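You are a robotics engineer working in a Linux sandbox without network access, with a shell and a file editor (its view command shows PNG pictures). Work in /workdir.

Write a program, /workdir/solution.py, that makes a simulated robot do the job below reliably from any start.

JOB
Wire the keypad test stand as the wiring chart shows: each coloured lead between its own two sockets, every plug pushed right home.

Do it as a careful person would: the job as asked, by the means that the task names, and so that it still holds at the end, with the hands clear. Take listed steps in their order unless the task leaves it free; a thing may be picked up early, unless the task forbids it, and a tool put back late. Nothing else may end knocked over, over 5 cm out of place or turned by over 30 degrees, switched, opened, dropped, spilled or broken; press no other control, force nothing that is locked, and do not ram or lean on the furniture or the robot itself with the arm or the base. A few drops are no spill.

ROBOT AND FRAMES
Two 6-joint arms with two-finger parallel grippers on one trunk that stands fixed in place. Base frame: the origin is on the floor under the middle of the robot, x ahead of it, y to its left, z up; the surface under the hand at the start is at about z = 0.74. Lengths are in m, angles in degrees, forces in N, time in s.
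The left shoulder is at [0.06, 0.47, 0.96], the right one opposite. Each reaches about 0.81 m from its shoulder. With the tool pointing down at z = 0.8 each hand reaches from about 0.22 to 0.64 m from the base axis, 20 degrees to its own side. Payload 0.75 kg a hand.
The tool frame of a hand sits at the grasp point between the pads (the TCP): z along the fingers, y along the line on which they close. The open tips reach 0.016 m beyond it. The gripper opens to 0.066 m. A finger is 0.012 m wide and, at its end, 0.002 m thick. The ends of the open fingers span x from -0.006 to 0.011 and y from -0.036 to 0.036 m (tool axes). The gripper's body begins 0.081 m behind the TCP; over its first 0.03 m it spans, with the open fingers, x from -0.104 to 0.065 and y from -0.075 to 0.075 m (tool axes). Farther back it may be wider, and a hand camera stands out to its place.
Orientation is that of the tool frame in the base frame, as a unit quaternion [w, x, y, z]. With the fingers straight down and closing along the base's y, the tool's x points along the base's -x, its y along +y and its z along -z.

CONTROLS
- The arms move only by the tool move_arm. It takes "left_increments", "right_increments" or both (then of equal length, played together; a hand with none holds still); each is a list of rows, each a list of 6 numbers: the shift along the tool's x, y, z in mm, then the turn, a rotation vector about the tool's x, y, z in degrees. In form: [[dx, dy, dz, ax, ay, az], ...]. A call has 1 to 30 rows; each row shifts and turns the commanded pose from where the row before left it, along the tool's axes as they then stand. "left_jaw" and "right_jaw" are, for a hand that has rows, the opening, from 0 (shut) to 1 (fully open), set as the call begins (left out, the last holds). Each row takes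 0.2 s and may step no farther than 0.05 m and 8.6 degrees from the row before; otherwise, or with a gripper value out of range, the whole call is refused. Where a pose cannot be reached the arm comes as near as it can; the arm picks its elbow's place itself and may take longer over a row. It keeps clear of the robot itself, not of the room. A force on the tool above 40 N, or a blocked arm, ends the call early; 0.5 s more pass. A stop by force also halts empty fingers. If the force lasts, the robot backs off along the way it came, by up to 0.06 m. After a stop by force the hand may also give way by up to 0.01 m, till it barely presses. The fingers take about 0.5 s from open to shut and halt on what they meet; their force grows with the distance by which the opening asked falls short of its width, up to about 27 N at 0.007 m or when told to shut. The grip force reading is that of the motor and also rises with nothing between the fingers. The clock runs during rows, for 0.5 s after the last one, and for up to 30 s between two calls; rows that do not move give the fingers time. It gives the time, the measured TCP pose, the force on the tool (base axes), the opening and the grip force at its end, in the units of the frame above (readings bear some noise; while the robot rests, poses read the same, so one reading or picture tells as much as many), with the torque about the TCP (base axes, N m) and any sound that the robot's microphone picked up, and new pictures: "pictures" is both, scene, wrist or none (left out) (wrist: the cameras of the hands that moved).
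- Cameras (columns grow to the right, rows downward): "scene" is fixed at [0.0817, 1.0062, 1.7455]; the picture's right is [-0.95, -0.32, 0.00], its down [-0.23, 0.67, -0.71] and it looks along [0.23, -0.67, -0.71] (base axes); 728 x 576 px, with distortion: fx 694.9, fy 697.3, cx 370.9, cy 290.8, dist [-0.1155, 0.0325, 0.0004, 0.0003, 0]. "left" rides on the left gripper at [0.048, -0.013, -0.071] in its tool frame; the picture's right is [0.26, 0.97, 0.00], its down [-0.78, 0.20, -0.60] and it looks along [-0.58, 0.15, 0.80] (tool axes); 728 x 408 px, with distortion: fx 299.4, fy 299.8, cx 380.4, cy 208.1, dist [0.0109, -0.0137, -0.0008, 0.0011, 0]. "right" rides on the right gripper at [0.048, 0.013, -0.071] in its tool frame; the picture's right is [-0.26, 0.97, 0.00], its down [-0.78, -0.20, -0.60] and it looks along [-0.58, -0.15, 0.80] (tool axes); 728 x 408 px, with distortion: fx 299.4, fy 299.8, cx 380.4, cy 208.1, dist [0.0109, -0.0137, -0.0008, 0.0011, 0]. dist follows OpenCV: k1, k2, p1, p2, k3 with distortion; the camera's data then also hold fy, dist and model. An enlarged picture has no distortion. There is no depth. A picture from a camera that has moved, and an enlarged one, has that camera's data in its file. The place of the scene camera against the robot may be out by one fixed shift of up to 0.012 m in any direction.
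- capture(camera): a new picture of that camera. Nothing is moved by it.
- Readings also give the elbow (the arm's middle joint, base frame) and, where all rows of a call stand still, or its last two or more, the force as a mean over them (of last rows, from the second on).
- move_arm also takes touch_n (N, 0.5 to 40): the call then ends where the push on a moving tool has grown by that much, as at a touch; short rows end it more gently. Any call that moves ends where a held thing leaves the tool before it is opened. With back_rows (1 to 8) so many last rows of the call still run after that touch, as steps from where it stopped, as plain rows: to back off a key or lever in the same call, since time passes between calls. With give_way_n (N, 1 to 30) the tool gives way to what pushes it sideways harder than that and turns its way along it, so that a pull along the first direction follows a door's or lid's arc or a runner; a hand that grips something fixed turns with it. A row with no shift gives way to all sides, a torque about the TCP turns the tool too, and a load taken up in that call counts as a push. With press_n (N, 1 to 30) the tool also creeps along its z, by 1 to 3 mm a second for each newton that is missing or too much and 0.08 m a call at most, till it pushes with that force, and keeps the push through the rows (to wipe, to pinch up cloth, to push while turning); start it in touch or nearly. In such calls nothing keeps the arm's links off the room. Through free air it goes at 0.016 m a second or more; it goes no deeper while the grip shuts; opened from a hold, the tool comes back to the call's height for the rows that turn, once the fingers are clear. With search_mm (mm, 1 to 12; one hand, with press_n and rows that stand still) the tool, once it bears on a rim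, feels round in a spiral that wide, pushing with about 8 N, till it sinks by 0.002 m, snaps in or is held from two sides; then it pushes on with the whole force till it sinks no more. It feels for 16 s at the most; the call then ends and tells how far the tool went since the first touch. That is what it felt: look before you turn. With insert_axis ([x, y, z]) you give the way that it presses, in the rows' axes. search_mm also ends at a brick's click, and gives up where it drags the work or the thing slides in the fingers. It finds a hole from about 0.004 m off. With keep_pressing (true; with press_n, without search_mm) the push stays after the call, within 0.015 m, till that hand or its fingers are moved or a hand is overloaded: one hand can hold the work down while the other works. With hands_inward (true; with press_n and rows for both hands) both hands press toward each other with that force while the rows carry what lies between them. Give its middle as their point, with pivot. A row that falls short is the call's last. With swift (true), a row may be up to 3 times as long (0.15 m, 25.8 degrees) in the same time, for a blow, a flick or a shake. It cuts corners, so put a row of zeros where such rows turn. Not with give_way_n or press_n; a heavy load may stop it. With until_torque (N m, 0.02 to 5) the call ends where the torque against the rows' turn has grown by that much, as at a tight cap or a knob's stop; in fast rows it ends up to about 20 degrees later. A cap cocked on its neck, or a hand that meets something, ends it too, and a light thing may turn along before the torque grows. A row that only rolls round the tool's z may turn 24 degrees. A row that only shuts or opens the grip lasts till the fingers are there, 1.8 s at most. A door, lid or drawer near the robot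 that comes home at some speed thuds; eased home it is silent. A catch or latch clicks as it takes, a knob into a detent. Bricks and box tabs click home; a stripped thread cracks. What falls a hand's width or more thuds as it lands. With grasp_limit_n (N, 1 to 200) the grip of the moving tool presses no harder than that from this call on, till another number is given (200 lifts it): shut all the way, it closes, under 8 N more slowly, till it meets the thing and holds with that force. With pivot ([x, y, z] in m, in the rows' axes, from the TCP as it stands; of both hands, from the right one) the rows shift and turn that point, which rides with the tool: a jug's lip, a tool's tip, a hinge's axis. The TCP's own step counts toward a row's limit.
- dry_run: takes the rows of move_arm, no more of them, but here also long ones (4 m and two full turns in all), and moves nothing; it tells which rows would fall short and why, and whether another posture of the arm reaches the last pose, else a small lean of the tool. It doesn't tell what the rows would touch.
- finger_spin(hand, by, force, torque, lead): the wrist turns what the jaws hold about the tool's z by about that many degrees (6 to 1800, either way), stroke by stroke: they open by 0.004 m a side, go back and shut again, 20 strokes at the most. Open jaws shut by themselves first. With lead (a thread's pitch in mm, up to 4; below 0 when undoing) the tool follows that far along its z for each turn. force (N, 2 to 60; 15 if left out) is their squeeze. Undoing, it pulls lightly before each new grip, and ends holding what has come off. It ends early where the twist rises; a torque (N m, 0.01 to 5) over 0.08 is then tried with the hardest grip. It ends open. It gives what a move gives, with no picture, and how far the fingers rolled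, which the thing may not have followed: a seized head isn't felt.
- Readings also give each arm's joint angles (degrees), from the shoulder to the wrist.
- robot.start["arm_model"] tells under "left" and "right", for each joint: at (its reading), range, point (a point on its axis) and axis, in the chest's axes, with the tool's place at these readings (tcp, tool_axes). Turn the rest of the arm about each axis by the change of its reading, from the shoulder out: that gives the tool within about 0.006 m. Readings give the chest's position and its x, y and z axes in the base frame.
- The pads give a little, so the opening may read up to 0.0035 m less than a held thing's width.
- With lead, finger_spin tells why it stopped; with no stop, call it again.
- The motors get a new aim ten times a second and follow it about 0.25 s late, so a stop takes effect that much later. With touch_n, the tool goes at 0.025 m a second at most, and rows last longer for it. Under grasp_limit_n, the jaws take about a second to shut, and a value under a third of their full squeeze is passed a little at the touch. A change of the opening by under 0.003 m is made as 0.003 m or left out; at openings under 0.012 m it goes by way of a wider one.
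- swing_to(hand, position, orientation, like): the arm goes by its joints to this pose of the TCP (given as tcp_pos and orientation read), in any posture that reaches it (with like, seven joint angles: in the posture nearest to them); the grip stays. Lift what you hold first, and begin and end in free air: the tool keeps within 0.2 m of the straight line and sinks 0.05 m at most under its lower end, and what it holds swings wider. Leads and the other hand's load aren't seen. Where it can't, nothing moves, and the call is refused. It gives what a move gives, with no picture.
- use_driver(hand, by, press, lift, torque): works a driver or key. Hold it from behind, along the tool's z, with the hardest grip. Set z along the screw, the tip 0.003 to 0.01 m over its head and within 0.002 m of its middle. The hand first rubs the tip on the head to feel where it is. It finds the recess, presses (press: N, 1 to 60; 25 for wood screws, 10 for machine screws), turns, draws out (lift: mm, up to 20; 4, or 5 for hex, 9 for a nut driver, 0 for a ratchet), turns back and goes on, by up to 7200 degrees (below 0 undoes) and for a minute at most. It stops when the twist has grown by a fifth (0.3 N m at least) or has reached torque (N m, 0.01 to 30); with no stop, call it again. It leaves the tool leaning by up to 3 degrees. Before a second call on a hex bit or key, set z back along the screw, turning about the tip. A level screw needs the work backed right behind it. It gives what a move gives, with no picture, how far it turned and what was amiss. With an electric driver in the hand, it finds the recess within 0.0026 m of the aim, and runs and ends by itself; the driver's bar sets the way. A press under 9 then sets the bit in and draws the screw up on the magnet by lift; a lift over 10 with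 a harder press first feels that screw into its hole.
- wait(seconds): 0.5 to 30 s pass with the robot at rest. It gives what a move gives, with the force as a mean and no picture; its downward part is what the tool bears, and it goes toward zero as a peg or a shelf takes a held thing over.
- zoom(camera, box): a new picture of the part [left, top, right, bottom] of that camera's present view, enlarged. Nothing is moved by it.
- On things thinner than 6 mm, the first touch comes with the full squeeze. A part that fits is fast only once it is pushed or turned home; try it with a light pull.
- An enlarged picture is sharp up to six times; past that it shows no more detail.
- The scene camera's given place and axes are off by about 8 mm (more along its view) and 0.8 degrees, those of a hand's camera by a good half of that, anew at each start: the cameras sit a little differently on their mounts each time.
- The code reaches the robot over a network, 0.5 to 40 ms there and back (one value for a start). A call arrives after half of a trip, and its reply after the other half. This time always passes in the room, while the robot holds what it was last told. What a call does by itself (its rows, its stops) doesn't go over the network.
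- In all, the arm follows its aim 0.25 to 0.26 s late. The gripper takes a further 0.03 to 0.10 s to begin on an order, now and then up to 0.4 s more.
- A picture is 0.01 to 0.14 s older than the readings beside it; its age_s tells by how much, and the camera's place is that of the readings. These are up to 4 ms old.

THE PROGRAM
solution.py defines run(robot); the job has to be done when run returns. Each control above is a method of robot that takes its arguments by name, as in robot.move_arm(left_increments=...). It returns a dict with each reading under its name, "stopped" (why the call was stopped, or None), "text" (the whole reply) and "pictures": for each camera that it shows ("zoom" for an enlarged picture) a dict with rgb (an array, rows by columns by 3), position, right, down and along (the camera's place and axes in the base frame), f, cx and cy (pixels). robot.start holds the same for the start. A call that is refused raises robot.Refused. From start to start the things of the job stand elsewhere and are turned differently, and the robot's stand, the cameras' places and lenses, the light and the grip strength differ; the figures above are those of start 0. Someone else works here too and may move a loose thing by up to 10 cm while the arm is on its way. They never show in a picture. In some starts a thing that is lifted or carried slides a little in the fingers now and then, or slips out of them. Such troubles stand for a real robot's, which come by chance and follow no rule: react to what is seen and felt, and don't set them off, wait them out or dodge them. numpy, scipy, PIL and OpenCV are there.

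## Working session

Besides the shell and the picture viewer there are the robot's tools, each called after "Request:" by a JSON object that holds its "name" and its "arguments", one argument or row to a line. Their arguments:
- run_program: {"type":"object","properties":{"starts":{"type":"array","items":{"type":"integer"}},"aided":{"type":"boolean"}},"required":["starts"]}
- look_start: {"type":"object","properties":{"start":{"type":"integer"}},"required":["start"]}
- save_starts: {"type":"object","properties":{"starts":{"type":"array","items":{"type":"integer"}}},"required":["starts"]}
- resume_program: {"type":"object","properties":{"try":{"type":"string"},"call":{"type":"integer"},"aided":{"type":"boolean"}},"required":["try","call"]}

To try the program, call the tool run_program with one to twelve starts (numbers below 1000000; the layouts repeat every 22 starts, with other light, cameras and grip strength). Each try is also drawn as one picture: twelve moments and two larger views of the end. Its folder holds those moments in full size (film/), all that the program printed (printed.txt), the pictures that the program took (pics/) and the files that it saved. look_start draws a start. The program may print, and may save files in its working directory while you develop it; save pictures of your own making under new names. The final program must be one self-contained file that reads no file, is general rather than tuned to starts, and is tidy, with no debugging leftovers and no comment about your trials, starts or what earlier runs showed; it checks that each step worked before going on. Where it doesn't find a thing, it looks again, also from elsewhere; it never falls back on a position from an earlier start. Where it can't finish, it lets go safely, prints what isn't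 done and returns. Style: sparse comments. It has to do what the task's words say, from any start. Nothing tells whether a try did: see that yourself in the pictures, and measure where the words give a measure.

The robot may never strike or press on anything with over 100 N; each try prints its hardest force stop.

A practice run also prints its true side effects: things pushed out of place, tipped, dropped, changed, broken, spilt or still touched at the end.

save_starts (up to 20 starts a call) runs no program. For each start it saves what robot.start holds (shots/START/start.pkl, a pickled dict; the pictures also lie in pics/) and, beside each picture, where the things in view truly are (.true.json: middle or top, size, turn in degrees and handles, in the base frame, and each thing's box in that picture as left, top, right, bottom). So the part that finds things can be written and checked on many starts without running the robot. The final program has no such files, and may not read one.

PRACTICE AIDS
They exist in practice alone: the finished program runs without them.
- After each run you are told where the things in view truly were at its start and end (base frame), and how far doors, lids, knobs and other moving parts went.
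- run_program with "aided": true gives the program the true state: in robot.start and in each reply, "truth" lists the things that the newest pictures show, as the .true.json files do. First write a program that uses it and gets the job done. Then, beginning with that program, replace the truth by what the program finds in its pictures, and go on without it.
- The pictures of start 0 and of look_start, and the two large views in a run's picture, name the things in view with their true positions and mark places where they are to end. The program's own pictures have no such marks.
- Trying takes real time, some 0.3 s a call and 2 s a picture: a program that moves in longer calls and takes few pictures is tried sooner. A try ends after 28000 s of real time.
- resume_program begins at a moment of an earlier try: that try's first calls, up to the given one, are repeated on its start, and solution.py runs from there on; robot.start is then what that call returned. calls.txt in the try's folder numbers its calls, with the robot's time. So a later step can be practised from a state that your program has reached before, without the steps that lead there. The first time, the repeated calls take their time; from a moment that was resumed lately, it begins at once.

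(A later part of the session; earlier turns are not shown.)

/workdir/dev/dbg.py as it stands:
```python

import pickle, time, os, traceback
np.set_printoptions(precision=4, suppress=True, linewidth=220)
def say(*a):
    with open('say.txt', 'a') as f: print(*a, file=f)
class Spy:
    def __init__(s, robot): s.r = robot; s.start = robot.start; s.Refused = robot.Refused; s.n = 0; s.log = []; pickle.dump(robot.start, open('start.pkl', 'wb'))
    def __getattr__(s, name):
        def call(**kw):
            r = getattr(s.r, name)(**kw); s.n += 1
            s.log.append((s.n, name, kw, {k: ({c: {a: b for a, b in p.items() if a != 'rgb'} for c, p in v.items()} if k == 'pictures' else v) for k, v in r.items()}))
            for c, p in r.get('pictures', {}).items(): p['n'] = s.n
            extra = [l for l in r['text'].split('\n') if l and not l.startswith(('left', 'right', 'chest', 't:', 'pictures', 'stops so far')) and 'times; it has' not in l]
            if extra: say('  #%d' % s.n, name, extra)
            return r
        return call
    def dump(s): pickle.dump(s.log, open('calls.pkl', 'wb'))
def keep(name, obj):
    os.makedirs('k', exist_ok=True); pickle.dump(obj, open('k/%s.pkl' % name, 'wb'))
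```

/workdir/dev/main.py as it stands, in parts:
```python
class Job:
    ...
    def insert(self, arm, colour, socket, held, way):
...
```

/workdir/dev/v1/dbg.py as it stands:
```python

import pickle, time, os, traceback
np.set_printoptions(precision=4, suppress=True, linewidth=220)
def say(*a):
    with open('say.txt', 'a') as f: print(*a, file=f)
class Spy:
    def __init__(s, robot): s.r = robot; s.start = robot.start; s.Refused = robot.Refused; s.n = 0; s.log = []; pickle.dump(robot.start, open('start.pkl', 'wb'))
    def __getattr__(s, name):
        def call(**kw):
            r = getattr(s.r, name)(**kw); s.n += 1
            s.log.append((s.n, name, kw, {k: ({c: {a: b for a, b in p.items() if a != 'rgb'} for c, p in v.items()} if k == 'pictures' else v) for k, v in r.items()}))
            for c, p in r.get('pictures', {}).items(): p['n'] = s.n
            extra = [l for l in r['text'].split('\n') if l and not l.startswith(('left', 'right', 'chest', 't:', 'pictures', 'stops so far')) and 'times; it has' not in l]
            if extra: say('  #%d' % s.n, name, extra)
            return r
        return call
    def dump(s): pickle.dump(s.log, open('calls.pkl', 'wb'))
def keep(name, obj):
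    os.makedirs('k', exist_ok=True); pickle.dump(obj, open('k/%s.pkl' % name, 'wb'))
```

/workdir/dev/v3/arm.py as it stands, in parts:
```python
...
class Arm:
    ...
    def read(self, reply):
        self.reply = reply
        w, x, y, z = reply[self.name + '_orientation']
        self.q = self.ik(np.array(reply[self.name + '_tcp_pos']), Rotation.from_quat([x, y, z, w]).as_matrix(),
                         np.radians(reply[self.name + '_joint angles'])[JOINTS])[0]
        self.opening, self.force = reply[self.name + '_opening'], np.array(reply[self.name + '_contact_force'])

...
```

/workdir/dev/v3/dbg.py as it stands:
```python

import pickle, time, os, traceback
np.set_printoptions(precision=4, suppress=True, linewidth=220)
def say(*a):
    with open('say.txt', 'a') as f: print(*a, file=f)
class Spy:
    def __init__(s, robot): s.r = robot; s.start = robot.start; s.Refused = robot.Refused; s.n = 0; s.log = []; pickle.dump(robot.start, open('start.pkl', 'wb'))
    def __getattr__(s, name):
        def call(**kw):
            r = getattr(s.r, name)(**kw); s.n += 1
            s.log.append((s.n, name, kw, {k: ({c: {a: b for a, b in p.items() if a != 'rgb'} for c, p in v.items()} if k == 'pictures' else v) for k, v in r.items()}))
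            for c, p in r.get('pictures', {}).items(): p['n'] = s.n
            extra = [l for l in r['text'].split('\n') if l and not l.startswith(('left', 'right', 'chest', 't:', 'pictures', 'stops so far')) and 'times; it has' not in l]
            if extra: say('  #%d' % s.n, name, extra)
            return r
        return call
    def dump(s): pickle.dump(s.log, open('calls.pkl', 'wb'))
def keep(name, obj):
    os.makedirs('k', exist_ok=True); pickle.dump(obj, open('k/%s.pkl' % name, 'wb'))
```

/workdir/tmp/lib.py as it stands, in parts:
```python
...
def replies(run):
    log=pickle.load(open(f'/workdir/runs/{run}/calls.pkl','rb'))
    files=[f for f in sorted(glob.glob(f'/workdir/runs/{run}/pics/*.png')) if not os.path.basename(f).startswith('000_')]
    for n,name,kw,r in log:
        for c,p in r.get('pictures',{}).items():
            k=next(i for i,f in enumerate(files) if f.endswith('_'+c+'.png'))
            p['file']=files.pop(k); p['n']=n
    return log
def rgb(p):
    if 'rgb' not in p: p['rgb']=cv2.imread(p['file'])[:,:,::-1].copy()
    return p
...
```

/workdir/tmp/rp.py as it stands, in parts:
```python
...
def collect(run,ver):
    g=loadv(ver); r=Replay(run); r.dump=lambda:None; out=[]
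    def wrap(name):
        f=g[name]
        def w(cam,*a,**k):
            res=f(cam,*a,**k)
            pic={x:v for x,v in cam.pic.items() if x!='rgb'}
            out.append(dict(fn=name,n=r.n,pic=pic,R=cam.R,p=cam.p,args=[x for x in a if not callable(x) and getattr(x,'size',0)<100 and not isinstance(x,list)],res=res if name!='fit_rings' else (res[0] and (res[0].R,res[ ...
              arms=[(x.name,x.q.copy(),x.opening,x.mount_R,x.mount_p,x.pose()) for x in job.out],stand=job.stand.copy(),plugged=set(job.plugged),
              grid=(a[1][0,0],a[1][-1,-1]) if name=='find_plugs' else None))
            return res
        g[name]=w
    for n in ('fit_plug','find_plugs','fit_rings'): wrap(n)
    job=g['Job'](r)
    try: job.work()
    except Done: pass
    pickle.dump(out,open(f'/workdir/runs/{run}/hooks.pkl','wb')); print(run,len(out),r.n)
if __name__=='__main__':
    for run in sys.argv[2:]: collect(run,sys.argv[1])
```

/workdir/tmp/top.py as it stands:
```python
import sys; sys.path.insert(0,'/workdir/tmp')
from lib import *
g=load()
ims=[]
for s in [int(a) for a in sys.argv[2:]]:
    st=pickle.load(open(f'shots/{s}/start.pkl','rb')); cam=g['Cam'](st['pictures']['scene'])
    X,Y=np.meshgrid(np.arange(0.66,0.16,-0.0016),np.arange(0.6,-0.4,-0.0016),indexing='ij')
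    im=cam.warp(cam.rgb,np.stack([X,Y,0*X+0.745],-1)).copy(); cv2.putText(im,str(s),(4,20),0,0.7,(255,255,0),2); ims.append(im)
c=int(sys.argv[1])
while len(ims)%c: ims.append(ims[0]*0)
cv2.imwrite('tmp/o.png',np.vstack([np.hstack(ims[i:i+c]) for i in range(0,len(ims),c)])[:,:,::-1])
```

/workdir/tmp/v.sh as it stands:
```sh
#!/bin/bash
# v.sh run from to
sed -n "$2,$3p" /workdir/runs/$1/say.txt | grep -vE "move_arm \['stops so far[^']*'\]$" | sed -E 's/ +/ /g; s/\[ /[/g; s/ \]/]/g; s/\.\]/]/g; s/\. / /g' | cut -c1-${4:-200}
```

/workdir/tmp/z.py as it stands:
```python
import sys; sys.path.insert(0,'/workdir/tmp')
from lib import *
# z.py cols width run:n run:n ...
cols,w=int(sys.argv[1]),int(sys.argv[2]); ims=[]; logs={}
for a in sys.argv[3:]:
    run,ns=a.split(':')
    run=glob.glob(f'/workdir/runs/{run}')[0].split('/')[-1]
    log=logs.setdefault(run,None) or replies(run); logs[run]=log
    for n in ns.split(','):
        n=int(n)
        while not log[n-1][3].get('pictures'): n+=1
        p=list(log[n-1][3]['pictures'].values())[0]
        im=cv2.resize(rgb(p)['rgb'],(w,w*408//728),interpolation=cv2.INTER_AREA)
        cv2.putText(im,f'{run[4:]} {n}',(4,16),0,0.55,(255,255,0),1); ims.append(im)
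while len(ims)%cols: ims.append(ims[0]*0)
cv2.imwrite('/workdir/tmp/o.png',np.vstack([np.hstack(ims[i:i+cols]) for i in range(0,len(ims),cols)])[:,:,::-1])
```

View /workdir/tmp/o.png

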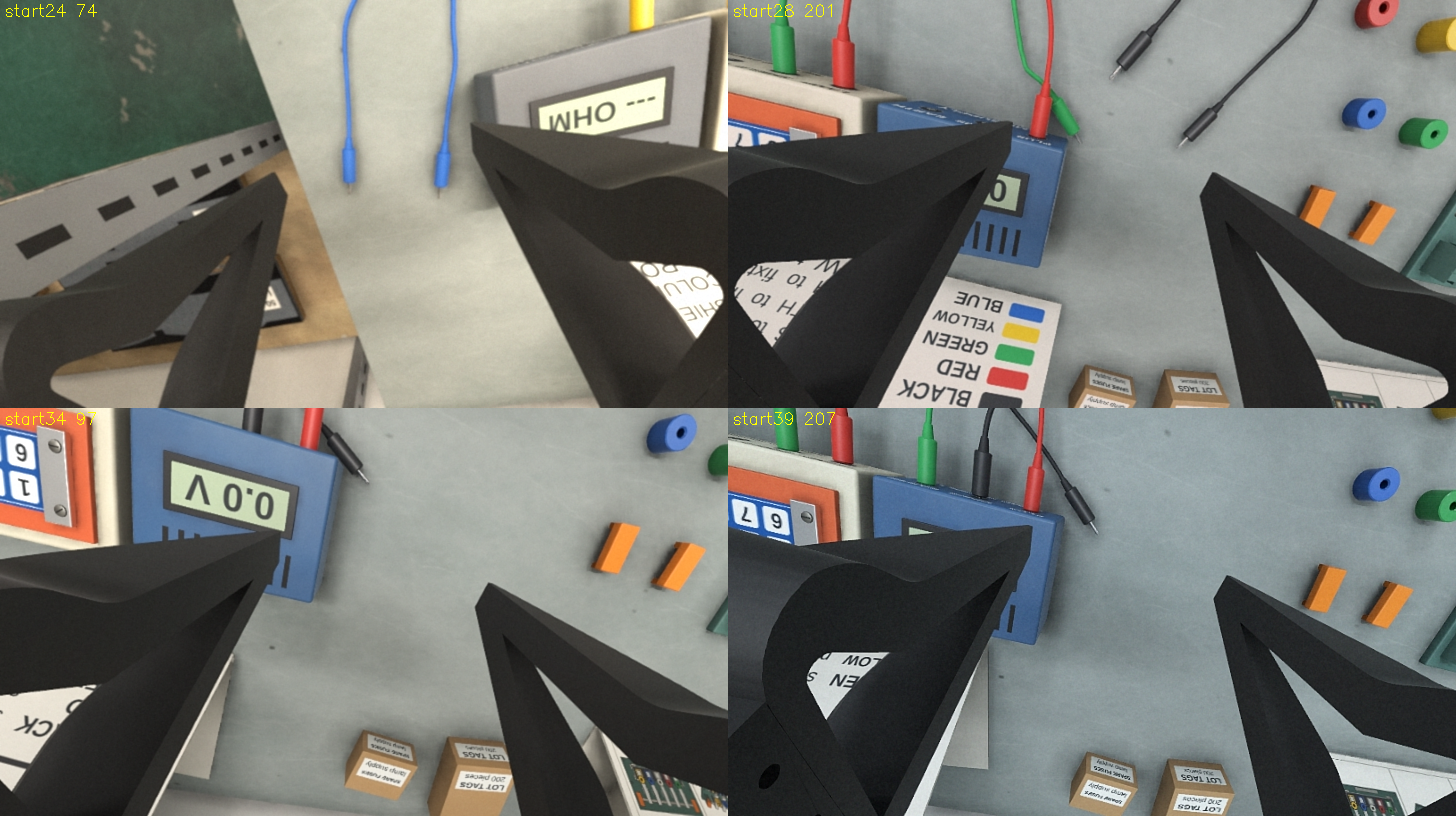

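```bash
cd /workdir && grep -h "^lying" runs/016_start{24,28,34,39}/say.txt; for a in "016_start28 343 350" "016_start34 141 152" "016_start39 352 362"; do tmp/v.sh $a 200 | grep -E "=====|plugs|options|pick"; done; grep -h refit runs/016_start{24,28,34,39}/say.txt | awk '{print $2,$3,$4,$5}' | uniq | sed -n '4p;15p;25p;40p'; python tmp/top.py 2 24 28 34 39
```

```text
lying {'black': [(1.22, [-54.0, 326.0], -35), (1.18, [-101.0, 252.0], -35)], 'red': [(1.25, [-43.0, 194.0], -20), (1.25, [-73.0, 109.0], -20)], 'yellow': [(1.25, [-49.0, -227.0], -5), (1.24, [-56.0, -114.0], -5)], 'green': [(1.24, [-76.0, 65.0], -15), (1.23, [-98.0, -24.0], -15)], 'blue': [(1.25, [103.0, -324.0], -15), (1.23, [80.0, -413.0], -15)]}
lying {'black': [(1.21, [-26.0, 364.0], -30), (0.9, [-33.0, -429.0], 145)], 'red': [(1.24, [-134.0, 92.0], -15), (0.93, [-160.0, 7.0], -15)], 'yellow': [(1.25, [-105.0, -112.0], 15), (1.25, [-82.0, -201.0], 15)], 'green': [(1.25, [-70.0, 42.0], -5), (1.25, [-61.0, 26.0], -5)], 'blue': [(1.25, [8.0, -314.0], -30), (1.25, [-35.0, -390.0], -30)]}
lying {'black': [(1.24, [75.0, 380.0], 5), (1.12, [86.0, 291.0], 10)], 'red': [(1.25, [-101.0, 220.0], -5), (1.25, [-99.0, 128.0], 0)], 'yellow': [(1.25, [-120.0, -104.0], -5), (1.25, [-117.0, -15.0], 0)], 'green': [(1.24, [-91.0, -64.0], -10), (1.24, [-84.0, 41.0], -10)], 'blue': [(1.25, [-139.0, -166.0], -20), (1.25, [-169.0, -252.0], -20)]}
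lying {'black': [(1.24, [-10.0, 398.0], 25), (1.24, [33.0, 314.0], 25)], 'red': [(1.25, [-101.0, 204.0], 30), (1.24, [-60.0, 117.0], 25)], 'yellow': [(1.25, [-40.0, -114.0], 10), (1.25, [-53.0, -25.0], 10)], 'green': [(1.25, [-83.0, -63.0], 15), (1.25, [-101.0, 31.0], 15)], 'blue': [(1.25, [-50.0, -286.0], 10), (1.25, [-34.0, -374.0], 10)]}
===== green [2, 4] call 179
 plugs green [(1.23, [-0.075, 0.04], -60)]
 plugs green [(0.95, [0.006, 0.273], 40)]
 options [(2.22, [-0.067, 0.026], 2, 'left', 15, True), (0.38, [-0.067, 0.026], 4, 'left', 15, True)]
 plugs green [(1.23, [-0.076, 0.039], -60)]
===== black [1, 5] call 70
 plugs black [(1.24, [0.062, 0.376], 5)]
 plugs black [(1.23, [0.062, 0.378], 5)]
 plugs black [(1.24, [0.059, 0.378], 5), (0.97, [0.067, 0.29], 5)]
 options [(3.03, [0.079, 0.378], 1, 'left', 15, True), (8.55, [0.079, 0.378], 5, 'left', 20, True)]
 plugs black []
 pick [0.078 0.3749 0.004] [0.994 0.103 0.032] ahead 0.000 0.028 crowd 0.00 -> 0.00
===== black [1, 5] call 184
 plugs black [(1.24, [-0.018, 0.384], 25), (1.0, [0.021, 0.305], 25)]
 options [(3.07, [-0.003, 0.391], 1, 'left', 15, True), (8.51, [-0.003, 0.391], 5, 'left', 15, True), (3.88, [0.035, 0.312], 1, 'left', 5, True), (6.31, [0.035, 0.312], 5, 'left', 5, True)]
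 plugs black [(1.23, [-0.019, 0.378], 25)]
 pick [-0.0035 0.3859 0.0038] [0.909 0.415 0.031] ahead 0.000 0.028 crowd 0.00 -> 0.00
[ 0.5063 0.0304 0.7393
[ 0.5003 0.0816 0.7391
[0.5 0.0384 0.74 0.0054]
[ 0.4563 0.0777 0.7415
```

View /workdir/tmp/o.png

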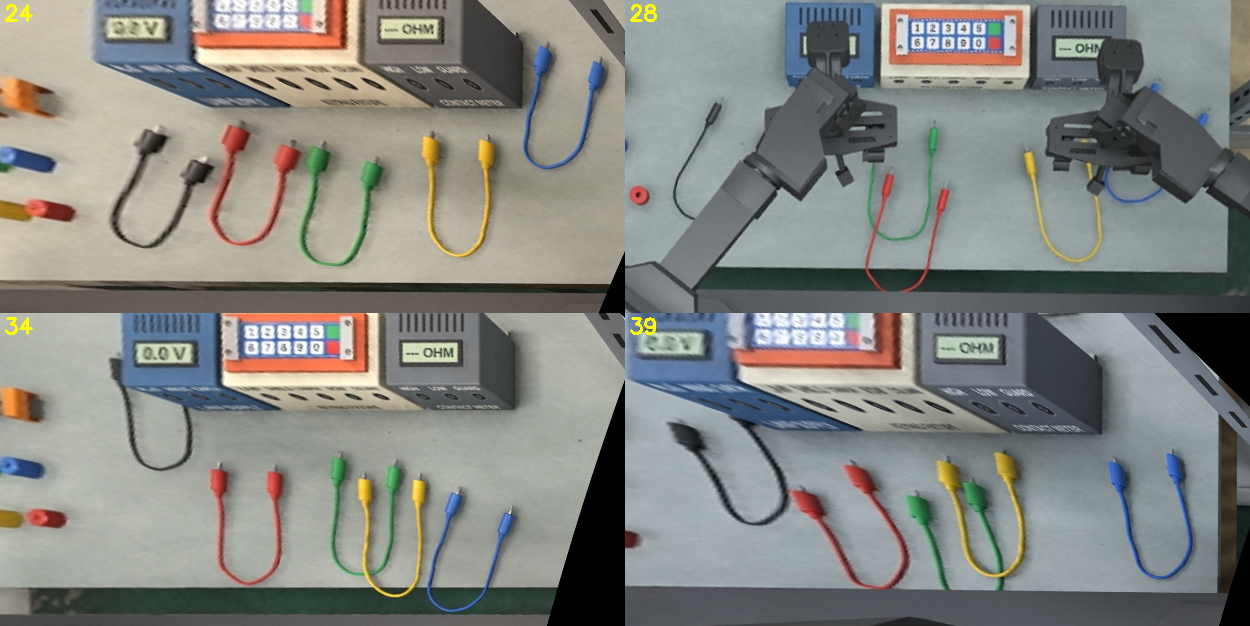

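```bash
cd /workdir && tmp/v.sh 016_start28 238 345 170 | grep -E "=====|plugs|options|pick|SNAG|MISS|#|closed|held"; python tmp/z.py 3 480 016_start28:123,125,133,146,148,156,168,179,180
```

```text
===== red [0, 3] call 122
 plugs red [(1.24, [-0.173, 0.012], -15), (1.24, [-0.151, 0.098], -15)]
 options [(1.01, [-0.135, 0.094], 0, 'left', 15, True), (2.23, [-0.135, 0.094], 3, 'left', 15, True), (4.88, [-0.157, 0.008], 0, 'left', 15, True), (0.89, [-0.157, 0.008]
 plugs red [(1.25, [-0.174, 0.013], -15)]
 pick [-0.159 0.0097 0.0054] [0.972 -0.235 -0.009] ahead 0.000 0.021 crowd 0.09 -> 0.00
 closed 0.0115 32.9 [0.5653 -2.5614 0.4724]
 held [-14.9804 0 15.9267] [-0.9638 -0 0.2666] -> [-15.6475 0.1003 15.7415] [-0.9699 0.001 0.2433] 102 0.92
 held [-15.6475 0.1003 15.7415] [-0.9699 0.001 0.2433] -> [-15.5518 0.1009 15.6214] [-0.9688 0.0022 0.2477] 102 0.92
 #143 move_arm ['heard: snap']
===== red [0] call 145
 plugs red [(1.18, [-0.132, 0.118], 0)]
 options [(0.84, [-0.115, 0.118], 0, 'left', 15, True)]
 plugs red [(1.14, [-0.132, 0.118], -5)]
 pick [-0.1189 0.1167 0.0063] [0.999 -0.037 -0.014] ahead 0.000 0.028 crowd 0.23 -> 0.23
 closed 0.0115 32.8 [2.3007 -2.0396 0.403]
 held [-13.6349 0 15.7308] [-0.9602 0 0.2794] -> [-14.4273 -0.0708 15.7219] [-0.97 -0.0104 0.2428] 74 0.88
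 held [-14.4273 -0.0708 15.7219] [-0.97 -0.0104 0.2428] -> [-14.0889 -0.1696 15.3301] [-0.9665 -0.0089 0.2564] 66 0.86
MISS
 held [-14.0889 -0.1696 15.3301] [-0.9665 -0.0089 0.2564] -> [-15.4502 0.4617 11.6313] [-0.9722 0.0135 0.2339] 72 0.87
 held [-15.4502 0.4617 11.6313] [-0.9722 0.0135 0.2339] -> [-15.2286 0.3697 11.4223] [-0.9705 0.0136 0.2408] 73 0.86
 #177 move_arm ['heard: snap']
===== green [2, 4] call 179
 plugs green [(1.23, [-0.075, 0.04], -60)]
```

View /workdir/tmp/o.png

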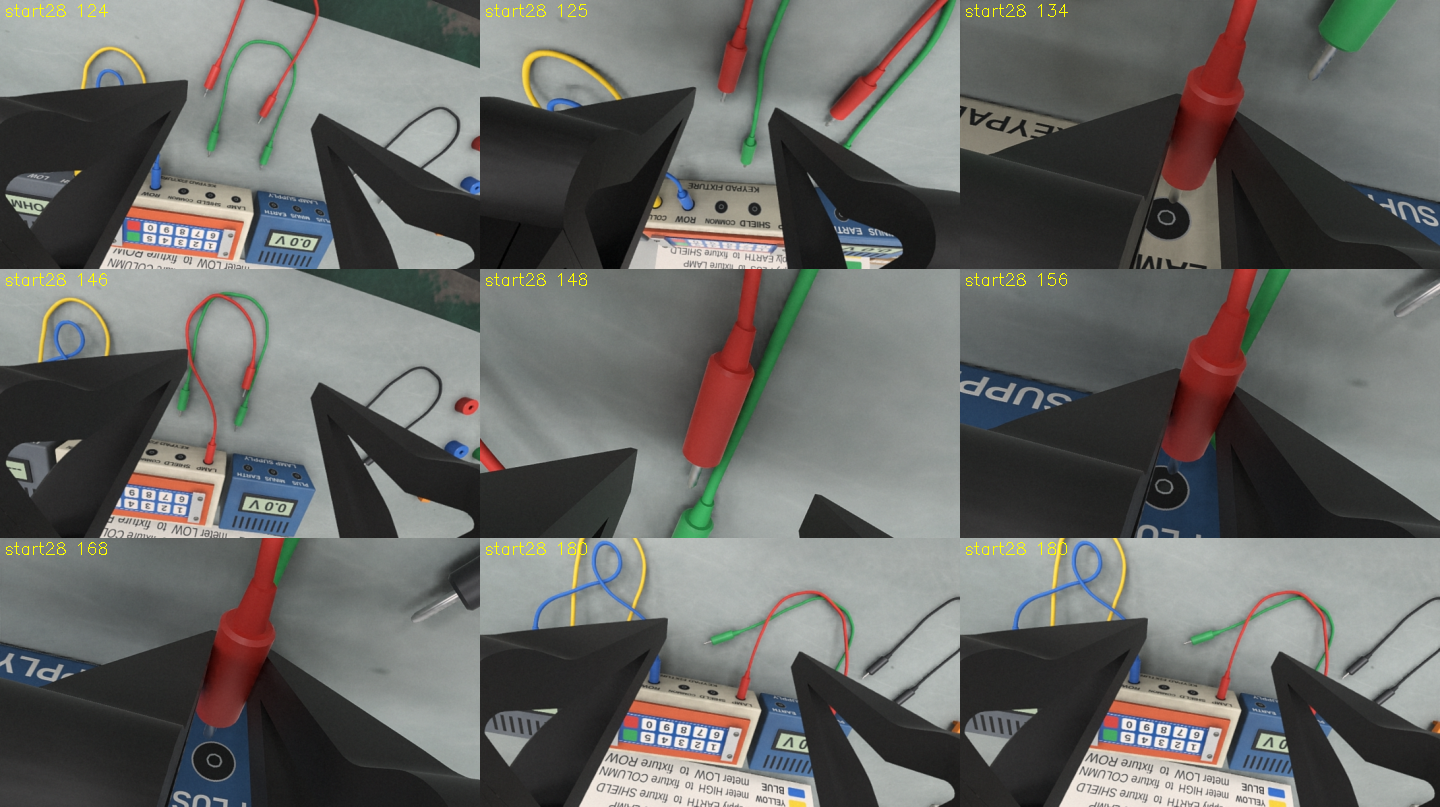

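```bash
cd /workdir && tmp/v.sh 016_start30 354 400 170 | grep -E "=====|plugs|options|pick|SNAG|MISS|#|closed|held| move "; python - <<'E'
import glob,re
for d in sorted(glob.glob('runs/01[346]_*')):
    for i,l in enumerate(open(d+'/say.txt')):
        if l.startswith('====='): h=l.split(); 
        if l.startswith('   pick') and 'crowd' in l:
            a=float(l.split('crowd')[1].split()[0])
            if a>0.06: print(d[5:],h[1],h[-1],l.split('ahead')[1].strip())
E
```

```text
===== green [2] call 185
left t 221.5 move 4 q [46 31 66 12 93 49] mm [0.5 1.2 -0.7] F [1.6 -2 -0.5] open 0.0659
 plugs green [(0.95, [-0.068, 0.078], -35)]
left t 222.8 move 2 q [51 42 47 13 100 55] mm [-3.1 0.3 -1.9] F [-4.3 4.4 -1.1] open 0.0659
 plugs green [(1.07, [-0.068, 0.077], -35)]
 options [(1.1, [-0.054, 0.068], 2, 'left', 20, True)]
left t 225.6 move 9 q [50 26 109 -10 26 28] mm [1.4 0.3 -1] F [-1.5 2.7 0.9] open 0.0399
 plugs green [(1.06, [-0.07, 0.077], -35)]
 pick [-0.0559 0.0673 0.0037] [0.83 -0.558 -0] ahead 0.000 0.028 crowd 0.43 -> 0.43
 closed 0.0107 33.3 [4.8566 3.4706 0.9064]
left t 232.2 move 11 q [47 27 112 -28 31 75] mm [-0.4 -0.7 -0.6] F [-1.7 1.6 0.8] open 0.0107
 held [-13.6081 -0 17.8276] [-0.9377 -0 0.3474] -> [-15.7811 0.0177 18.8652] [-0.9483 -0.0128 0.3171] 51 0.80
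 held [-15.7811 0.0177 18.8652] [-0.9483 -0.0128 0.3171] -> [-14.9606 -0.0348 17.855] [-0.939 -0.003 0.344] 53 0.83
MISS
left t 242.6 move 2 q [47 26 112 -27 31 73] mm [-0.5 0.3 -0.3] F [2.3 -2.9 -1.7] open 0.0107
 held [-14.9606 -0.0348 17.855] [-0.939 -0.003 0.344] -> [-15.9324 0.3142 18.8712] [-0.9525 -0.0064 0.3044] 64 0.82
 held [-15.9324 0.3142 18.8712] [-0.9525 -0.0064 0.3044] -> [-15.9285 0.0485 18.9519] [-0.9527 -0.0136 0.3035] 59 0.83
014_start15 red 141 0.035 0.021 crowd 0.39 -> 0.06
014_start15 red 155 0.028 0.021 crowd 0.42 -> 0.01
014_start3 yellow 217 0.028 0.028 crowd 0.73 -> 0.00
014_start3 yellow 234 -0.014 0.021 crowd 0.96 -> 0.19
014_start3 yellow 243 0.028 0.021 crowd 0.61 -> 0.03
014_start3 black 264 0.007 0.021 crowd 0.24 -> 0.03
014_start3 yellow 410 0.028 0.021 crowd 0.25 -> 0.02
016_start23 red 52 0.014 0.028 crowd 0.27 -> 0.00
016_start26 blue 107 -0.028 0.028 crowd 0.57 -> 0.20
016_start26 green 186 -0.021 0.028 crowd 1.03 -> 0.00
016_start28 red 122 0.000 0.021 crowd 0.09 -> 0.00
016_start28 red 145 0.000 0.028 crowd 0.23 -> 0.23
016_start3 yellow 95 0.014 0.028 crowd 0.34 -> 0.07
016_start3 green 118 0.000 0.021 crowd 0.16 -> 0.01
016_start3 black 248 0.007 0.021 crowd 0.19 -> 0.00
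016_start30 green 185 0.000 0.028 crowd 0.43 -> 0.43
016_start32 yellow 117 0.014 0.021 crowd 0.31 -> 0.01
016_start32 yellow 140 -0.028 0.028 crowd 0.39 -> 0.00
016_start32 green 200 0.000 0.028 crowd 0.37 -> 0.37
016_start33 green 211 0.000 0.028 crowd 0.39 -> 0.39
016_start34 blue 158 -0.021 0.028 crowd 0.74 -> 0.02
016_start34 green 248 -0.014 0.028 crowd 0.78 -> 0.02
016_start37 blue 227 0.014 0.021 crowd 0.39 -> 0.03
```

```bash
cd /workdir && cat > tmp/pk.py <<'E'
import sys; sys.path.insert(0,'/workdir/tmp')
from lib import *
# pk.py run:call ... -> first two zooms after the call
ims=[]
for a in sys.argv[1:]:
    run,n=a.split(':'); log=replies(run); z=[e for e in log[int(n):] if e[1]=='zoom'][:2]
    for e in z:
        im=cv2.resize(rgb(e[3]['pictures']['zoom'])['rgb'],(364,204),interpolation=cv2.INTER_AREA)
        cv2.putText(im,f'{run[4:]} {e[0]}',(4,16),0,0.55,(255,255,0),1); ims.append(im)
while len(ims)%4: ims.append(ims[0]*0)
cv2.imwrite('/workdir/tmp/o.png',np.vstack([np.hstack(ims[i:i+4]) for i in range(0,len(ims),4)])[:,:,::-1])
E
python tmp/pk.py 016_start30:185 016_start32:200 016_start33:211 016_start28:145 016_start26:107 016_start3:95 016_start34:248 016_start37:227
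```

```text
(no output)
```

View /workdir/tmp/o.png

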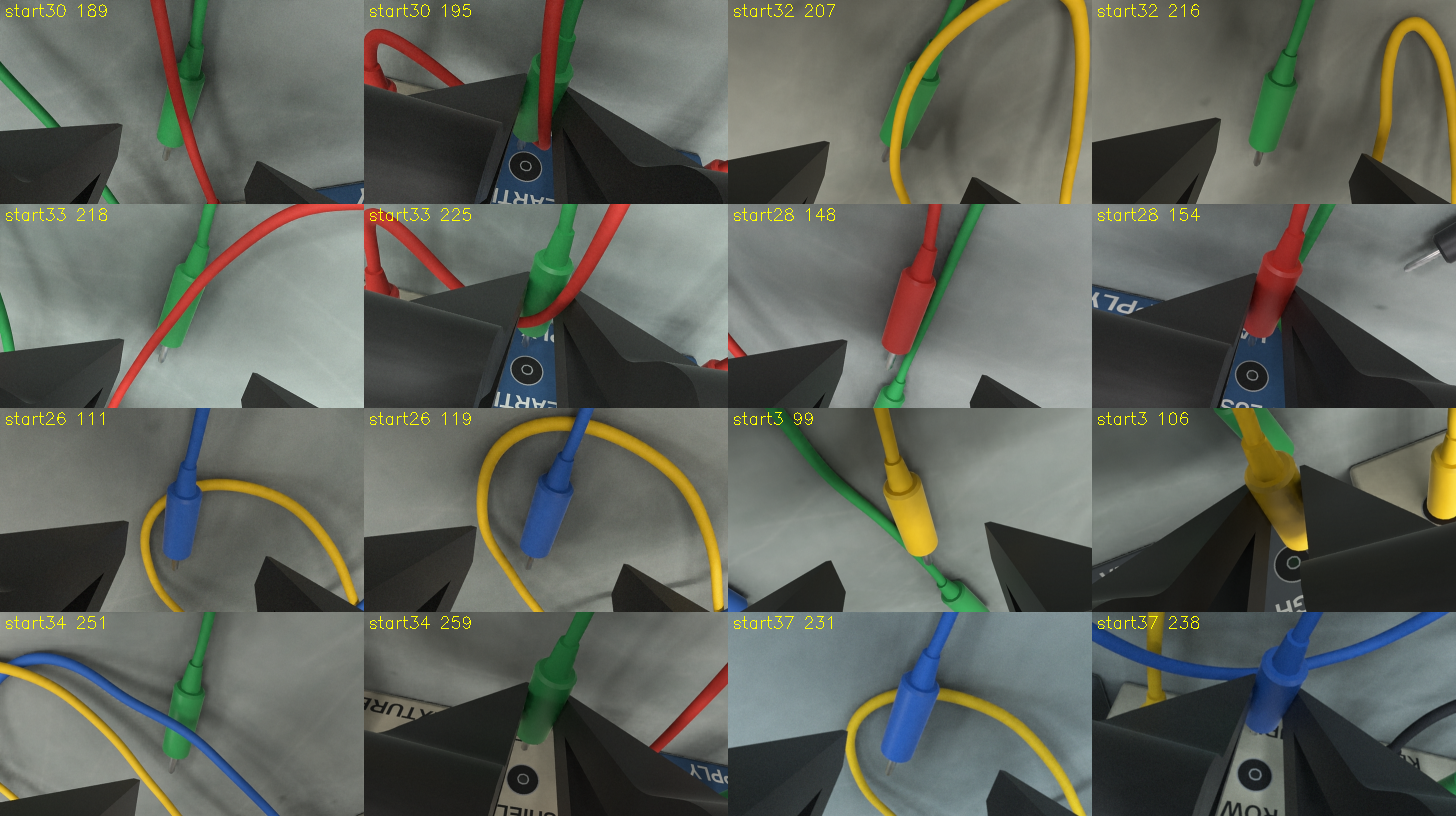

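```bash
cd /workdir && tmp/v.sh 016_start32 361 405 190;  python tmp/z.py 3 480 016_start32:203,205,213,214,222,224
```

```text
===== green [2] call 190
left t 231.6 move 9 q [24 -23 123 -2 80 23] mm [-0.4 -2.5 3.7] F [2.1 -0.5 1.2] open 0.0245
right t 233.9 move 8 q [42 47 39 10 108 48] mm [-2.9 4.3 3] F [-4.3 -5.1 -1.2] open 0.0655
 plugs green [(1.11, [-0.068, -0.128], -25)]
 options [(2.87, [-0.053, -0.134], 2, 'right', 20, False)]
right t 236.9 move 10 q [54 43 76 -24 61 95] mm [0.1 -0.5 1.3] F [0.5 -0.4 1.7] open 0.0396
 plugs green [(1.24, [-0.065, -0.136], -30)]
 lying Fit(count=np.int64(152), share=np.float64(0.9047619047619048), origin=array([-0.0515, -0.1437, 0.0061]), axis=array([0.8783, -0.4769, -0.0345]))
 pick [-0.0515 -0.1437 0.0061] [0.878 -0.477 -0.034] ahead 0.000 0.028 crowd 0.00 -> 0.00
right t 238.3 creep 3 way [-1.79 3.98 -0.51 -0.83 -2.47 3.34] err [0.1 0.42 -0.79 0.34 0.38 -0.43] mm [0.1 2.6 -0.5] F [-3.3 -3.1 0.1] open 0.0276
right t 239.7 creep 4 way [-0.73 1.54 0.36 -0.78 -1.99 0.6] err [0.14 -0.26 0.31 -0.1 -0.35 0.21] mm [-0.8 1.2 1.1] F [-1.5 1.1 4.7] open 0.0274
 closed 0.0108 33.1 [-1.6865 -1.7213 0.3053]
 set down [-0.16 0.088 0.0065] 100.73898536594076
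PULLED IN right [-0.1811 0.088 0.0726] 0.03
PULLED IN right [-0.1811 0.088 0.0336] 0.03
right t 246.4 move 16 q [64 69 32 -24 79 80] mm [65.6 -78.4 -3.1] F [9.1 -23 5] open 0.0108
 #199 move_arm ['stopped in row 1 (right hand): the arm was blocked; the commanded pose is now the measured one']
TROUBLE stopped in row 1 (right hand): the arm was blocked; the commanded pose is now the measured one
right t 249.0 move 6 q [66 62 31 -24 87 78] mm [-10.7 3.4 -2.3] F [-0.5 -0.6 -1.6] open 0.0238
===== green [2] call 200
right t 251.5 move 10 q [20 -23 124 0 80 24] mm [-1.4 -3.7 2.5] F [0.8 0.9 0] open 0.0238
left t 253.5 move 6 q [50 23 79 9 88 48] mm [1.1 -4.5 0.1] F [-3.2 3.2 -1.2] open 0.066
 plugs green []
left t 254.9 move 3 q [38 31 66 7 96 38] mm [-0.2 -1 0.2] F [-3.5 1.8 -0.6] open 0.066
 plugs green []
left t 256.4 move 3 q [57 36 59 -2 86 56] mm [-3.2 -7.2 1.3] F [-2.7 4.3 0] open 0.066
 plugs green []
left t 258.1 move 4 q [81 45 48 -14 86 80] mm [-7.5 -7.4 -2.5] F [-1.2 5.5 -1] open 0.066
 plugs green [(0.97, [-0.154, -0.092], -60)]
 options [(2.38, [-0.146, -0.106], 2, 'left', 20, True)]
left t 261.0 move 10 q [62 45 72 -4 44 3] mm [1.1 -4 0.4] F [-2.9 4.3 0.6] open 0.0401
 plugs green [(1.01, [-0.153, -0.09], -65)]
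 lying Fit(count=np.int64(148), share=np.float64(0.9548387096774194), origin=array([-0.1458, -0.103 , 0.0037]), axis=array([0.4483, -0.8938, -0.0136]))
 pick [-0.1458 -0.103 0.0037] [0.448 -0.894 -0.014] ahead 0.000 0.028 crowd 0.37 -> 0.37
left t 262.6 creep 4 way [-1.12 4.52 -1.22 2.97 -3.42 -6.69] err [0.01 -0.07 0.29 -0.12 -0.13 0.43] mm [-0.3 1 -0.8] F [-2.8 3.4 0.8] open 0.0281
left t 263.7 creep 3 way [0.03 2.9 -2.6 0.12 -0.39 -0.41] err [-0.06 -0.29 0.46 0.05 -0.08 -0.41] mm [-0.3 1.5 0.5] F [-1.6 3.5 0.8] open 0.0281
 closed 0.0108 32.5 [0.9986 0.1209 0.3146]
 #211 move_arm ['stopped in row 10 (left hand): the force on the tool passed its limit at 50 N (the readings are from after the stop); the commanded pose is now the measured one']
PUT DOWN stopped in row 10 (left hand): the force on the tool passed its limit at 50 N (the readings are from after the stop); the commanded pose is now the measured one
 set down [-0.16 0.088 0.0065] 0.4483063509844044
 #212 move_arm ['stopped in row 5 (left hand): the force on the tool passed its limit at 49 N (the readings are from after the stop); the commanded pose is now the measured one']
TROUBLE stopped in row 5 (left hand): the force on the tool passed its limit at 49 N (the readings are from after the stop); the commanded pose is now the measured one
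 #213 move_arm ['heard: thud']
left t 273.0 move 5 q [60 27 94 -16 36 36] mm [1.4 2.1 -14.1] F [1.5 -2.9 -2] open 0.024
===== green [2] call 213
```

View /workdir/tmp/o.png

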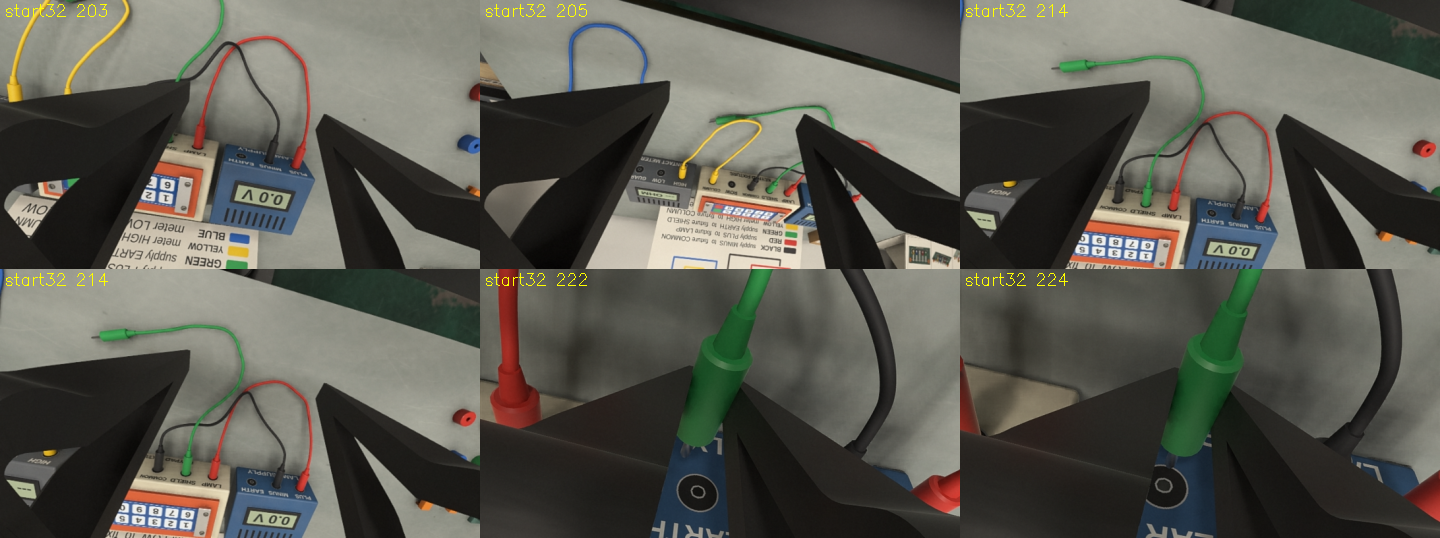

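```bash
cd /workdir && grep -H "seated" runs/016_start{3,23,26,32,33,37,38}/say.txt | sed -E 's/runs.016_start//; s/.say.txt: +seated//; s/ +/ /g' | awk '{g=$(NF-3); if (g>0.9 || g<-0.9 || $(NF-2)<0.16) print}' ; grep -h "seated" runs/016_start{3,23,26,32,33,37,38}/say.txt | awk '{print $(NF-3)}' | sort -n | uniq -c | tr '\n' ';'
```

```text
3 7 yellow left 20 142 0.99 [-1.4 1.3 0.2] [ 1. -0.006 0.009] gap 1.0 0.50 call 322
23 3 red left 15 160 0.86 [-1.1 -0.9 0.2] [ 1. -0.009 0.017] gap 1.2 0.50 call 274
23 1 black left 15 83 0.63 [-1.8 -0.7 5.5] [0.997 0.034 0.067] gap -2.6 0.18 call 318
23 0 red left 15 126 0.91 [-2.5 -1.3 1.5] [ 1. 0.007 -0.014] gap 1.2 0.50 call 320
26 8 yellow left 25 154 0.89 [-1. 0.2 -0.6] [1. 0.004 0.006] gap 1.2 0.50 call 296
32 5 black left 20 119 0.66 [ 0.6 0.2 -2.9] [ 1. -0.018 -0.013] gap 2.2 0.48 call 293
33 5 black left 20 131 0.70 [-0.3 0.2 4. ] [ 0.99 -0.012 0.138] gap -3.0 0.41 call 295
33 6 blue left 20 154 0.87 [-1.6 0.5 -0.2] [ 1. 0.012 -0.002] gap 1.4 0.50 call 297
37 6 blue left 20 111 0.62 [-4.4 -0.8 0.8] [ 0.999 -0.015 -0.031] gap 2.4 0.49 call 277
37 0 red left 15 127 0.93 [-1.6 -1.9 1.6] [ 1. 0.004 -0. ] gap 1.0 0.50 call 288
37 1 black left 15 87 0.68 [-1.6 -2.1 5.5] [ 0.995 -0.004 0.097] gap -2.8 0.30 call 290
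38 5 black left 15 150 0.79 [-0.4 -0.8 -2.1] [ 1. -0.01 -0.01] gap 1.2 0.50 call 270
38 5 black left 20 122 0.65 [ 0.2 -0.4 3.5] [ 0.993 -0.015 0.116] gap -3.0 0.50 call 287
38 1 black left 15 88 0.57 [-0.3 -1. -1.2] [1. 0.008 0.017] gap 1.6 0.50 call 308
38 1 black left 20 88 0.64 [-1.1 -1.7 5.1] [ 0.998 -0.013 0.065] gap -2.8 0.23 call 329
38 0 red left 15 140 0.93 [-0.8 -1.1 0.3] [ 1. 0.007 -0.008] gap 1.0 0.50 call 350
      2 -3.0;      2 -2.8;      1 -2.6;      6 -0.6;      9 -0.4;     15 -0.2;     20 0.0;      5 0.2;      4 0.4;      3 0.8;      3 1.0;      4 1.2;      1 1.4;      1 1.6;      1 2.2;      1 2.4;
```

```bash
cd /workdir && python tmp/z.py 3 480 016_start23:274,318,320 016_start32:293 016_start33:295,297 016_start38:270,308 016_start37:277
```

```text
(no output)
```

View /workdir/tmp/o.png

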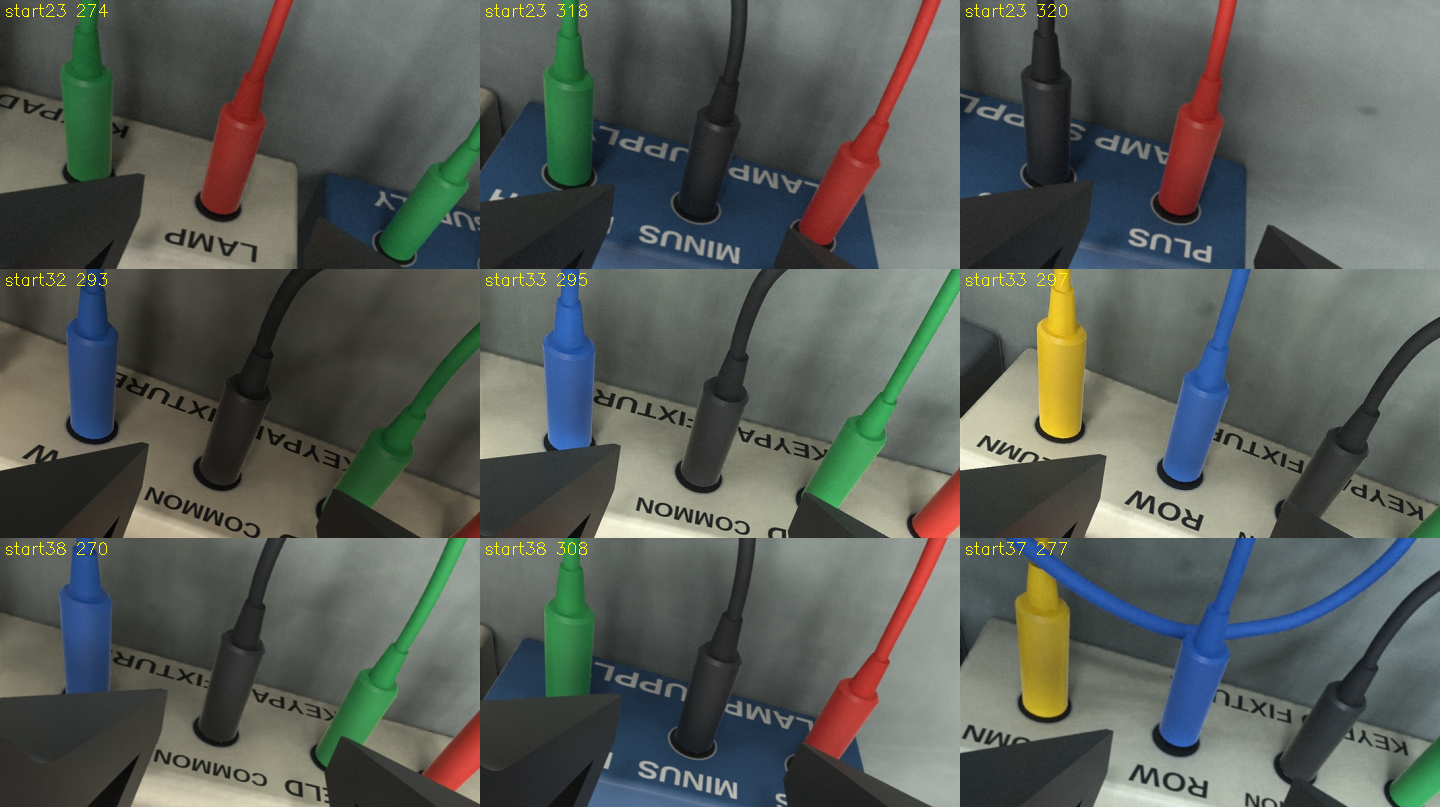

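```bash
cd /workdir && for s in "23 3 274" "33 6 297" "26 8 296"; do set -- $s; n=$(grep -n "seated $2 .*call $3" runs/016_start$1/say.txt | cut -d: -f1); sed -n "$n,$((n+75))p" runs/016_start$1/say.txt | grep -E "seated|tip|push" | sed -E 's/ +/ /g' | cut -c1-130 | sed -n '1,2p;9,10p;17,18p;29,31p'; echo; done; grep -h "snap" runs/016_start*/say.txt | grep tip | sed -E 's/.*snap//' | awk '{print $1}' | sort | uniq -c; cat runs/016_start23/printed.txt | head -30
```

```text
 seated 3 red left 15 160 0.86 [-1.1 -0.9 0.2] [ 1. -0.009 0.017] gap 1.2 0.50 call 274
 tip [14.2 0.3 0.1] [0.2 0.1] F [-4.8 2.7 1.7] [([0.489, 0.169, 0.776], -89.0, 91)]
 push 19 0 0 t 334.3 [-1.543 -0.6589]
 tip [15.7 1.2 0.2] [ 0.3 -0. ] F [-23. 4.2 -1.6] [([0.49, 0.169, 0.776], -89.0, 91)]
 push 24 0 -5 t 337.2 [0.707 0.0611]
 tip [16.1 1.6 -0.2] [ 0.2 -0. ] F [-28.2 2.9 4.7] [([0.49, 0.169, 0.776], -90.0, 91)]
 push 28 0 2 t 341.5 [-0.9711 -0.7885]
 tip [16.2 1.6 0.1] [-0. -0.2] F [-31.7 3.4 -1.1] [([0.49, 0.169, 0.776], -90.0, 90)]
 seated 3 red left 20 158 0.89 [ 1.2 -0.4 -0.7] [0.999 0.005 0.033] gap -0.4 0.50 call 295

 seated 6 blue left 20 154 0.87 [-1.6 0.5 -0.2] [ 1. 0.012 -0.002] gap 1.4 0.50 call 297
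 tip [12.8 -0.4 0.6] [ 0.3 -0.3] F [-4.6 5. 2.4] [([0.489, -0.008, 0.776], -89.0, 90)]
 push 19 0 0 t 345.8 [2.4458 0.6112]
 tip [14.4 -0.4 -0. ] [-0.8 -0.4] F [-0.5 1.5 2.2] [([0.49, -0.007, 0.776], -90.0, 90)]
 push 24 0 -5 t 357.3 [2.4458 0.6112]
 tip [14.5 -0.3 0.9] [-0.9 -0.1] F [-1.1 1.2 5.3] [([0.49, -0.007, 0.776], -91.0, 89)]
 push 28 0 2 t 374.9 [2.4458 0.6112]
 tip [14.8 -0.3 1.6] [-1.2 0.6] F [-0.6 -1.3 5.4] [([0.49, -0.006, 0.776], -92.0, 89)]
 seated 6 blue left 25 152 0.89 [ 1.5 0.6 -0.2] [ 1. -0.016 0.01 ] gap -0.4 0.48 call 329

 seated 8 yellow left 25 154 0.89 [-1. 0.2 -0.6] [1. 0.004 0.006] gap 1.2 0.50 call 296
 tip [12.9 0.5 0.4] [ 0.2 -0.2] F [-3.6 3.7 1.7] [([0.489, -0.013, 0.776], -90.0, 91)]
 push 19 0 0 t 367.4 [1.9409 0.222 ]
 tip [14.2 -0.2 0.3] [-0.3 -0. ] F [ 0.8 -0.3 0.2] [([0.49, -0.013, 0.775], -89.0, 91)]
 push 24 0 -5 t 379.1 [1.9409 0.222 ]
 tip [14.7 -0.1 1. ] [-0.7 0.5] F [ 0.2 -0.1 3.5] [([0.49, -0.012, 0.776], -90.0, 91)]
 push 28 0 2 t 396.7 [1.9409 0.222 ]
 tip [15.9 0.2 2.4] [-0.9 0.9] F [ 0.8 -1. 4. ] [([0.49, -0.012, 0.776], -91.0, 89)]
 seated 8 yellow left 20 167 0.93 [-0. 0.2 0.3] [ 1. -0.015 -0.025] gap -0.6 0.41 call 328

      2 [([0.405,
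      5 [([0.406,
      4 [([0.407,
      2 [([0.408,
      1 [([0.409,
      2 [([0.42,
      5 [([0.421,
      4 [([0.422,
      7 [([0.423,
      8 [([0.424,
      8 [([0.425,
      5 [([0.426,
      2 [([0.427,
      3 [([0.439,
     15 [([0.44,
      2 [([0.452,
      2 [([0.453,
      3 [([0.454,
      3 [([0.455,
     14 [([0.456,
     17 [([0.457,
     12 [([0.458,
      3 [([0.46,
      1 [([0.461,
      1 [([0.463,
      1 [([0.469,
      2 [([0.47,
     14 [([0.471,
     22 [([0.472,
     28 [([0.473,
     42 [([0.474,
     44 [([0.475,
     13 [([0.476,
     12 [([0.477,
      2 [([0.478,
     12 [([0.489,
     64 [([0.49,
      1 [([0.503,
      2 [([0.504,
      3 [([0.505,
      2 [([0.506,
      5 [([0.507,
      2 [([0.508,
      1 [([0.509,
      9 [([0.522,
      9 [([0.523,
      8 [([0.524,
      8 [([0.525,
      9 [([0.526,
      1 [([0.527,
      2 [([0.539,
     18 [([0.54,
      3 thud
```

```bash
cd /workdir && export OMP_NUM_THREADS=1 && time (ls runs | grep 016_ | xargs -P 2 -I{} python tmp/rp.py v3 {} 2>&1 | tail -14)
```

```text
  File "/workdir/tmp/rp.py", line 26, in collect
    pickle.dump(out,open(f'/workdir/runs/{run}/hooks.pkl','wb')); print(run,len(out),r.n)
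    ~~~~~~~~~~~^^^^^^^^^^^^^^^^^^^^^^^^^^^^^^^^^^^^^^^^^^^^^^^^^
_pickle.PicklingError: Can't pickle <class '__main__.Fit'>: attribute lookup Fit on __main__ failed
Traceback (most recent call last):
  File "/workdir/tmp/rp.py", line 28, in <module>
    for run in sys.argv[2:]: collect(run,sys.argv[1])
                             ~~~~~~~^^^^^^^^^^^^^^^^^
  File "/workdir/tmp/rp.py", line 24, in collect
    try: job.work()
         ~~~~~~~~^^
  File "lib", line 1264, in work
  File "lib", line 1237, in wire_all
Exception: too many
real	3m56.955s
user	7m16.745s
sys	0m16.366s
```

```bash
cd /workdir && python - <<'E'
import re
s=open('tmp/rp.py').read()
s=s.replace("res=res if name!='fit_rings' else","res=(tuple(res) if name=='fit_plug' else res) if name!='fit_rings' else")
s=s.replace("    except Done: pass\n","    except Done: pass\n    except Exception as e: print(e)\n")
open('tmp/rp.py','w').write(s)
E
export OMP_NUM_THREADS=1; time (ls runs | grep 016_ | xargs -P 2 -I{} python tmp/rp.py v3 {} 2>&1 | tail -18)
```

```text
016_start23 131 361
too many
016_start24 197 338
016_start26 131 362
too many
016_start28 208 364
016_start3 145 328
016_start30 165 756
016_start32 134 364
016_start33 139 367
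too many
016_start34 203 346
016_start37 133 308
016_start38 131 351
too many
016_start39 195 355
real	3m32.616s
user	6m28.384s
sys	0m15.200s
```

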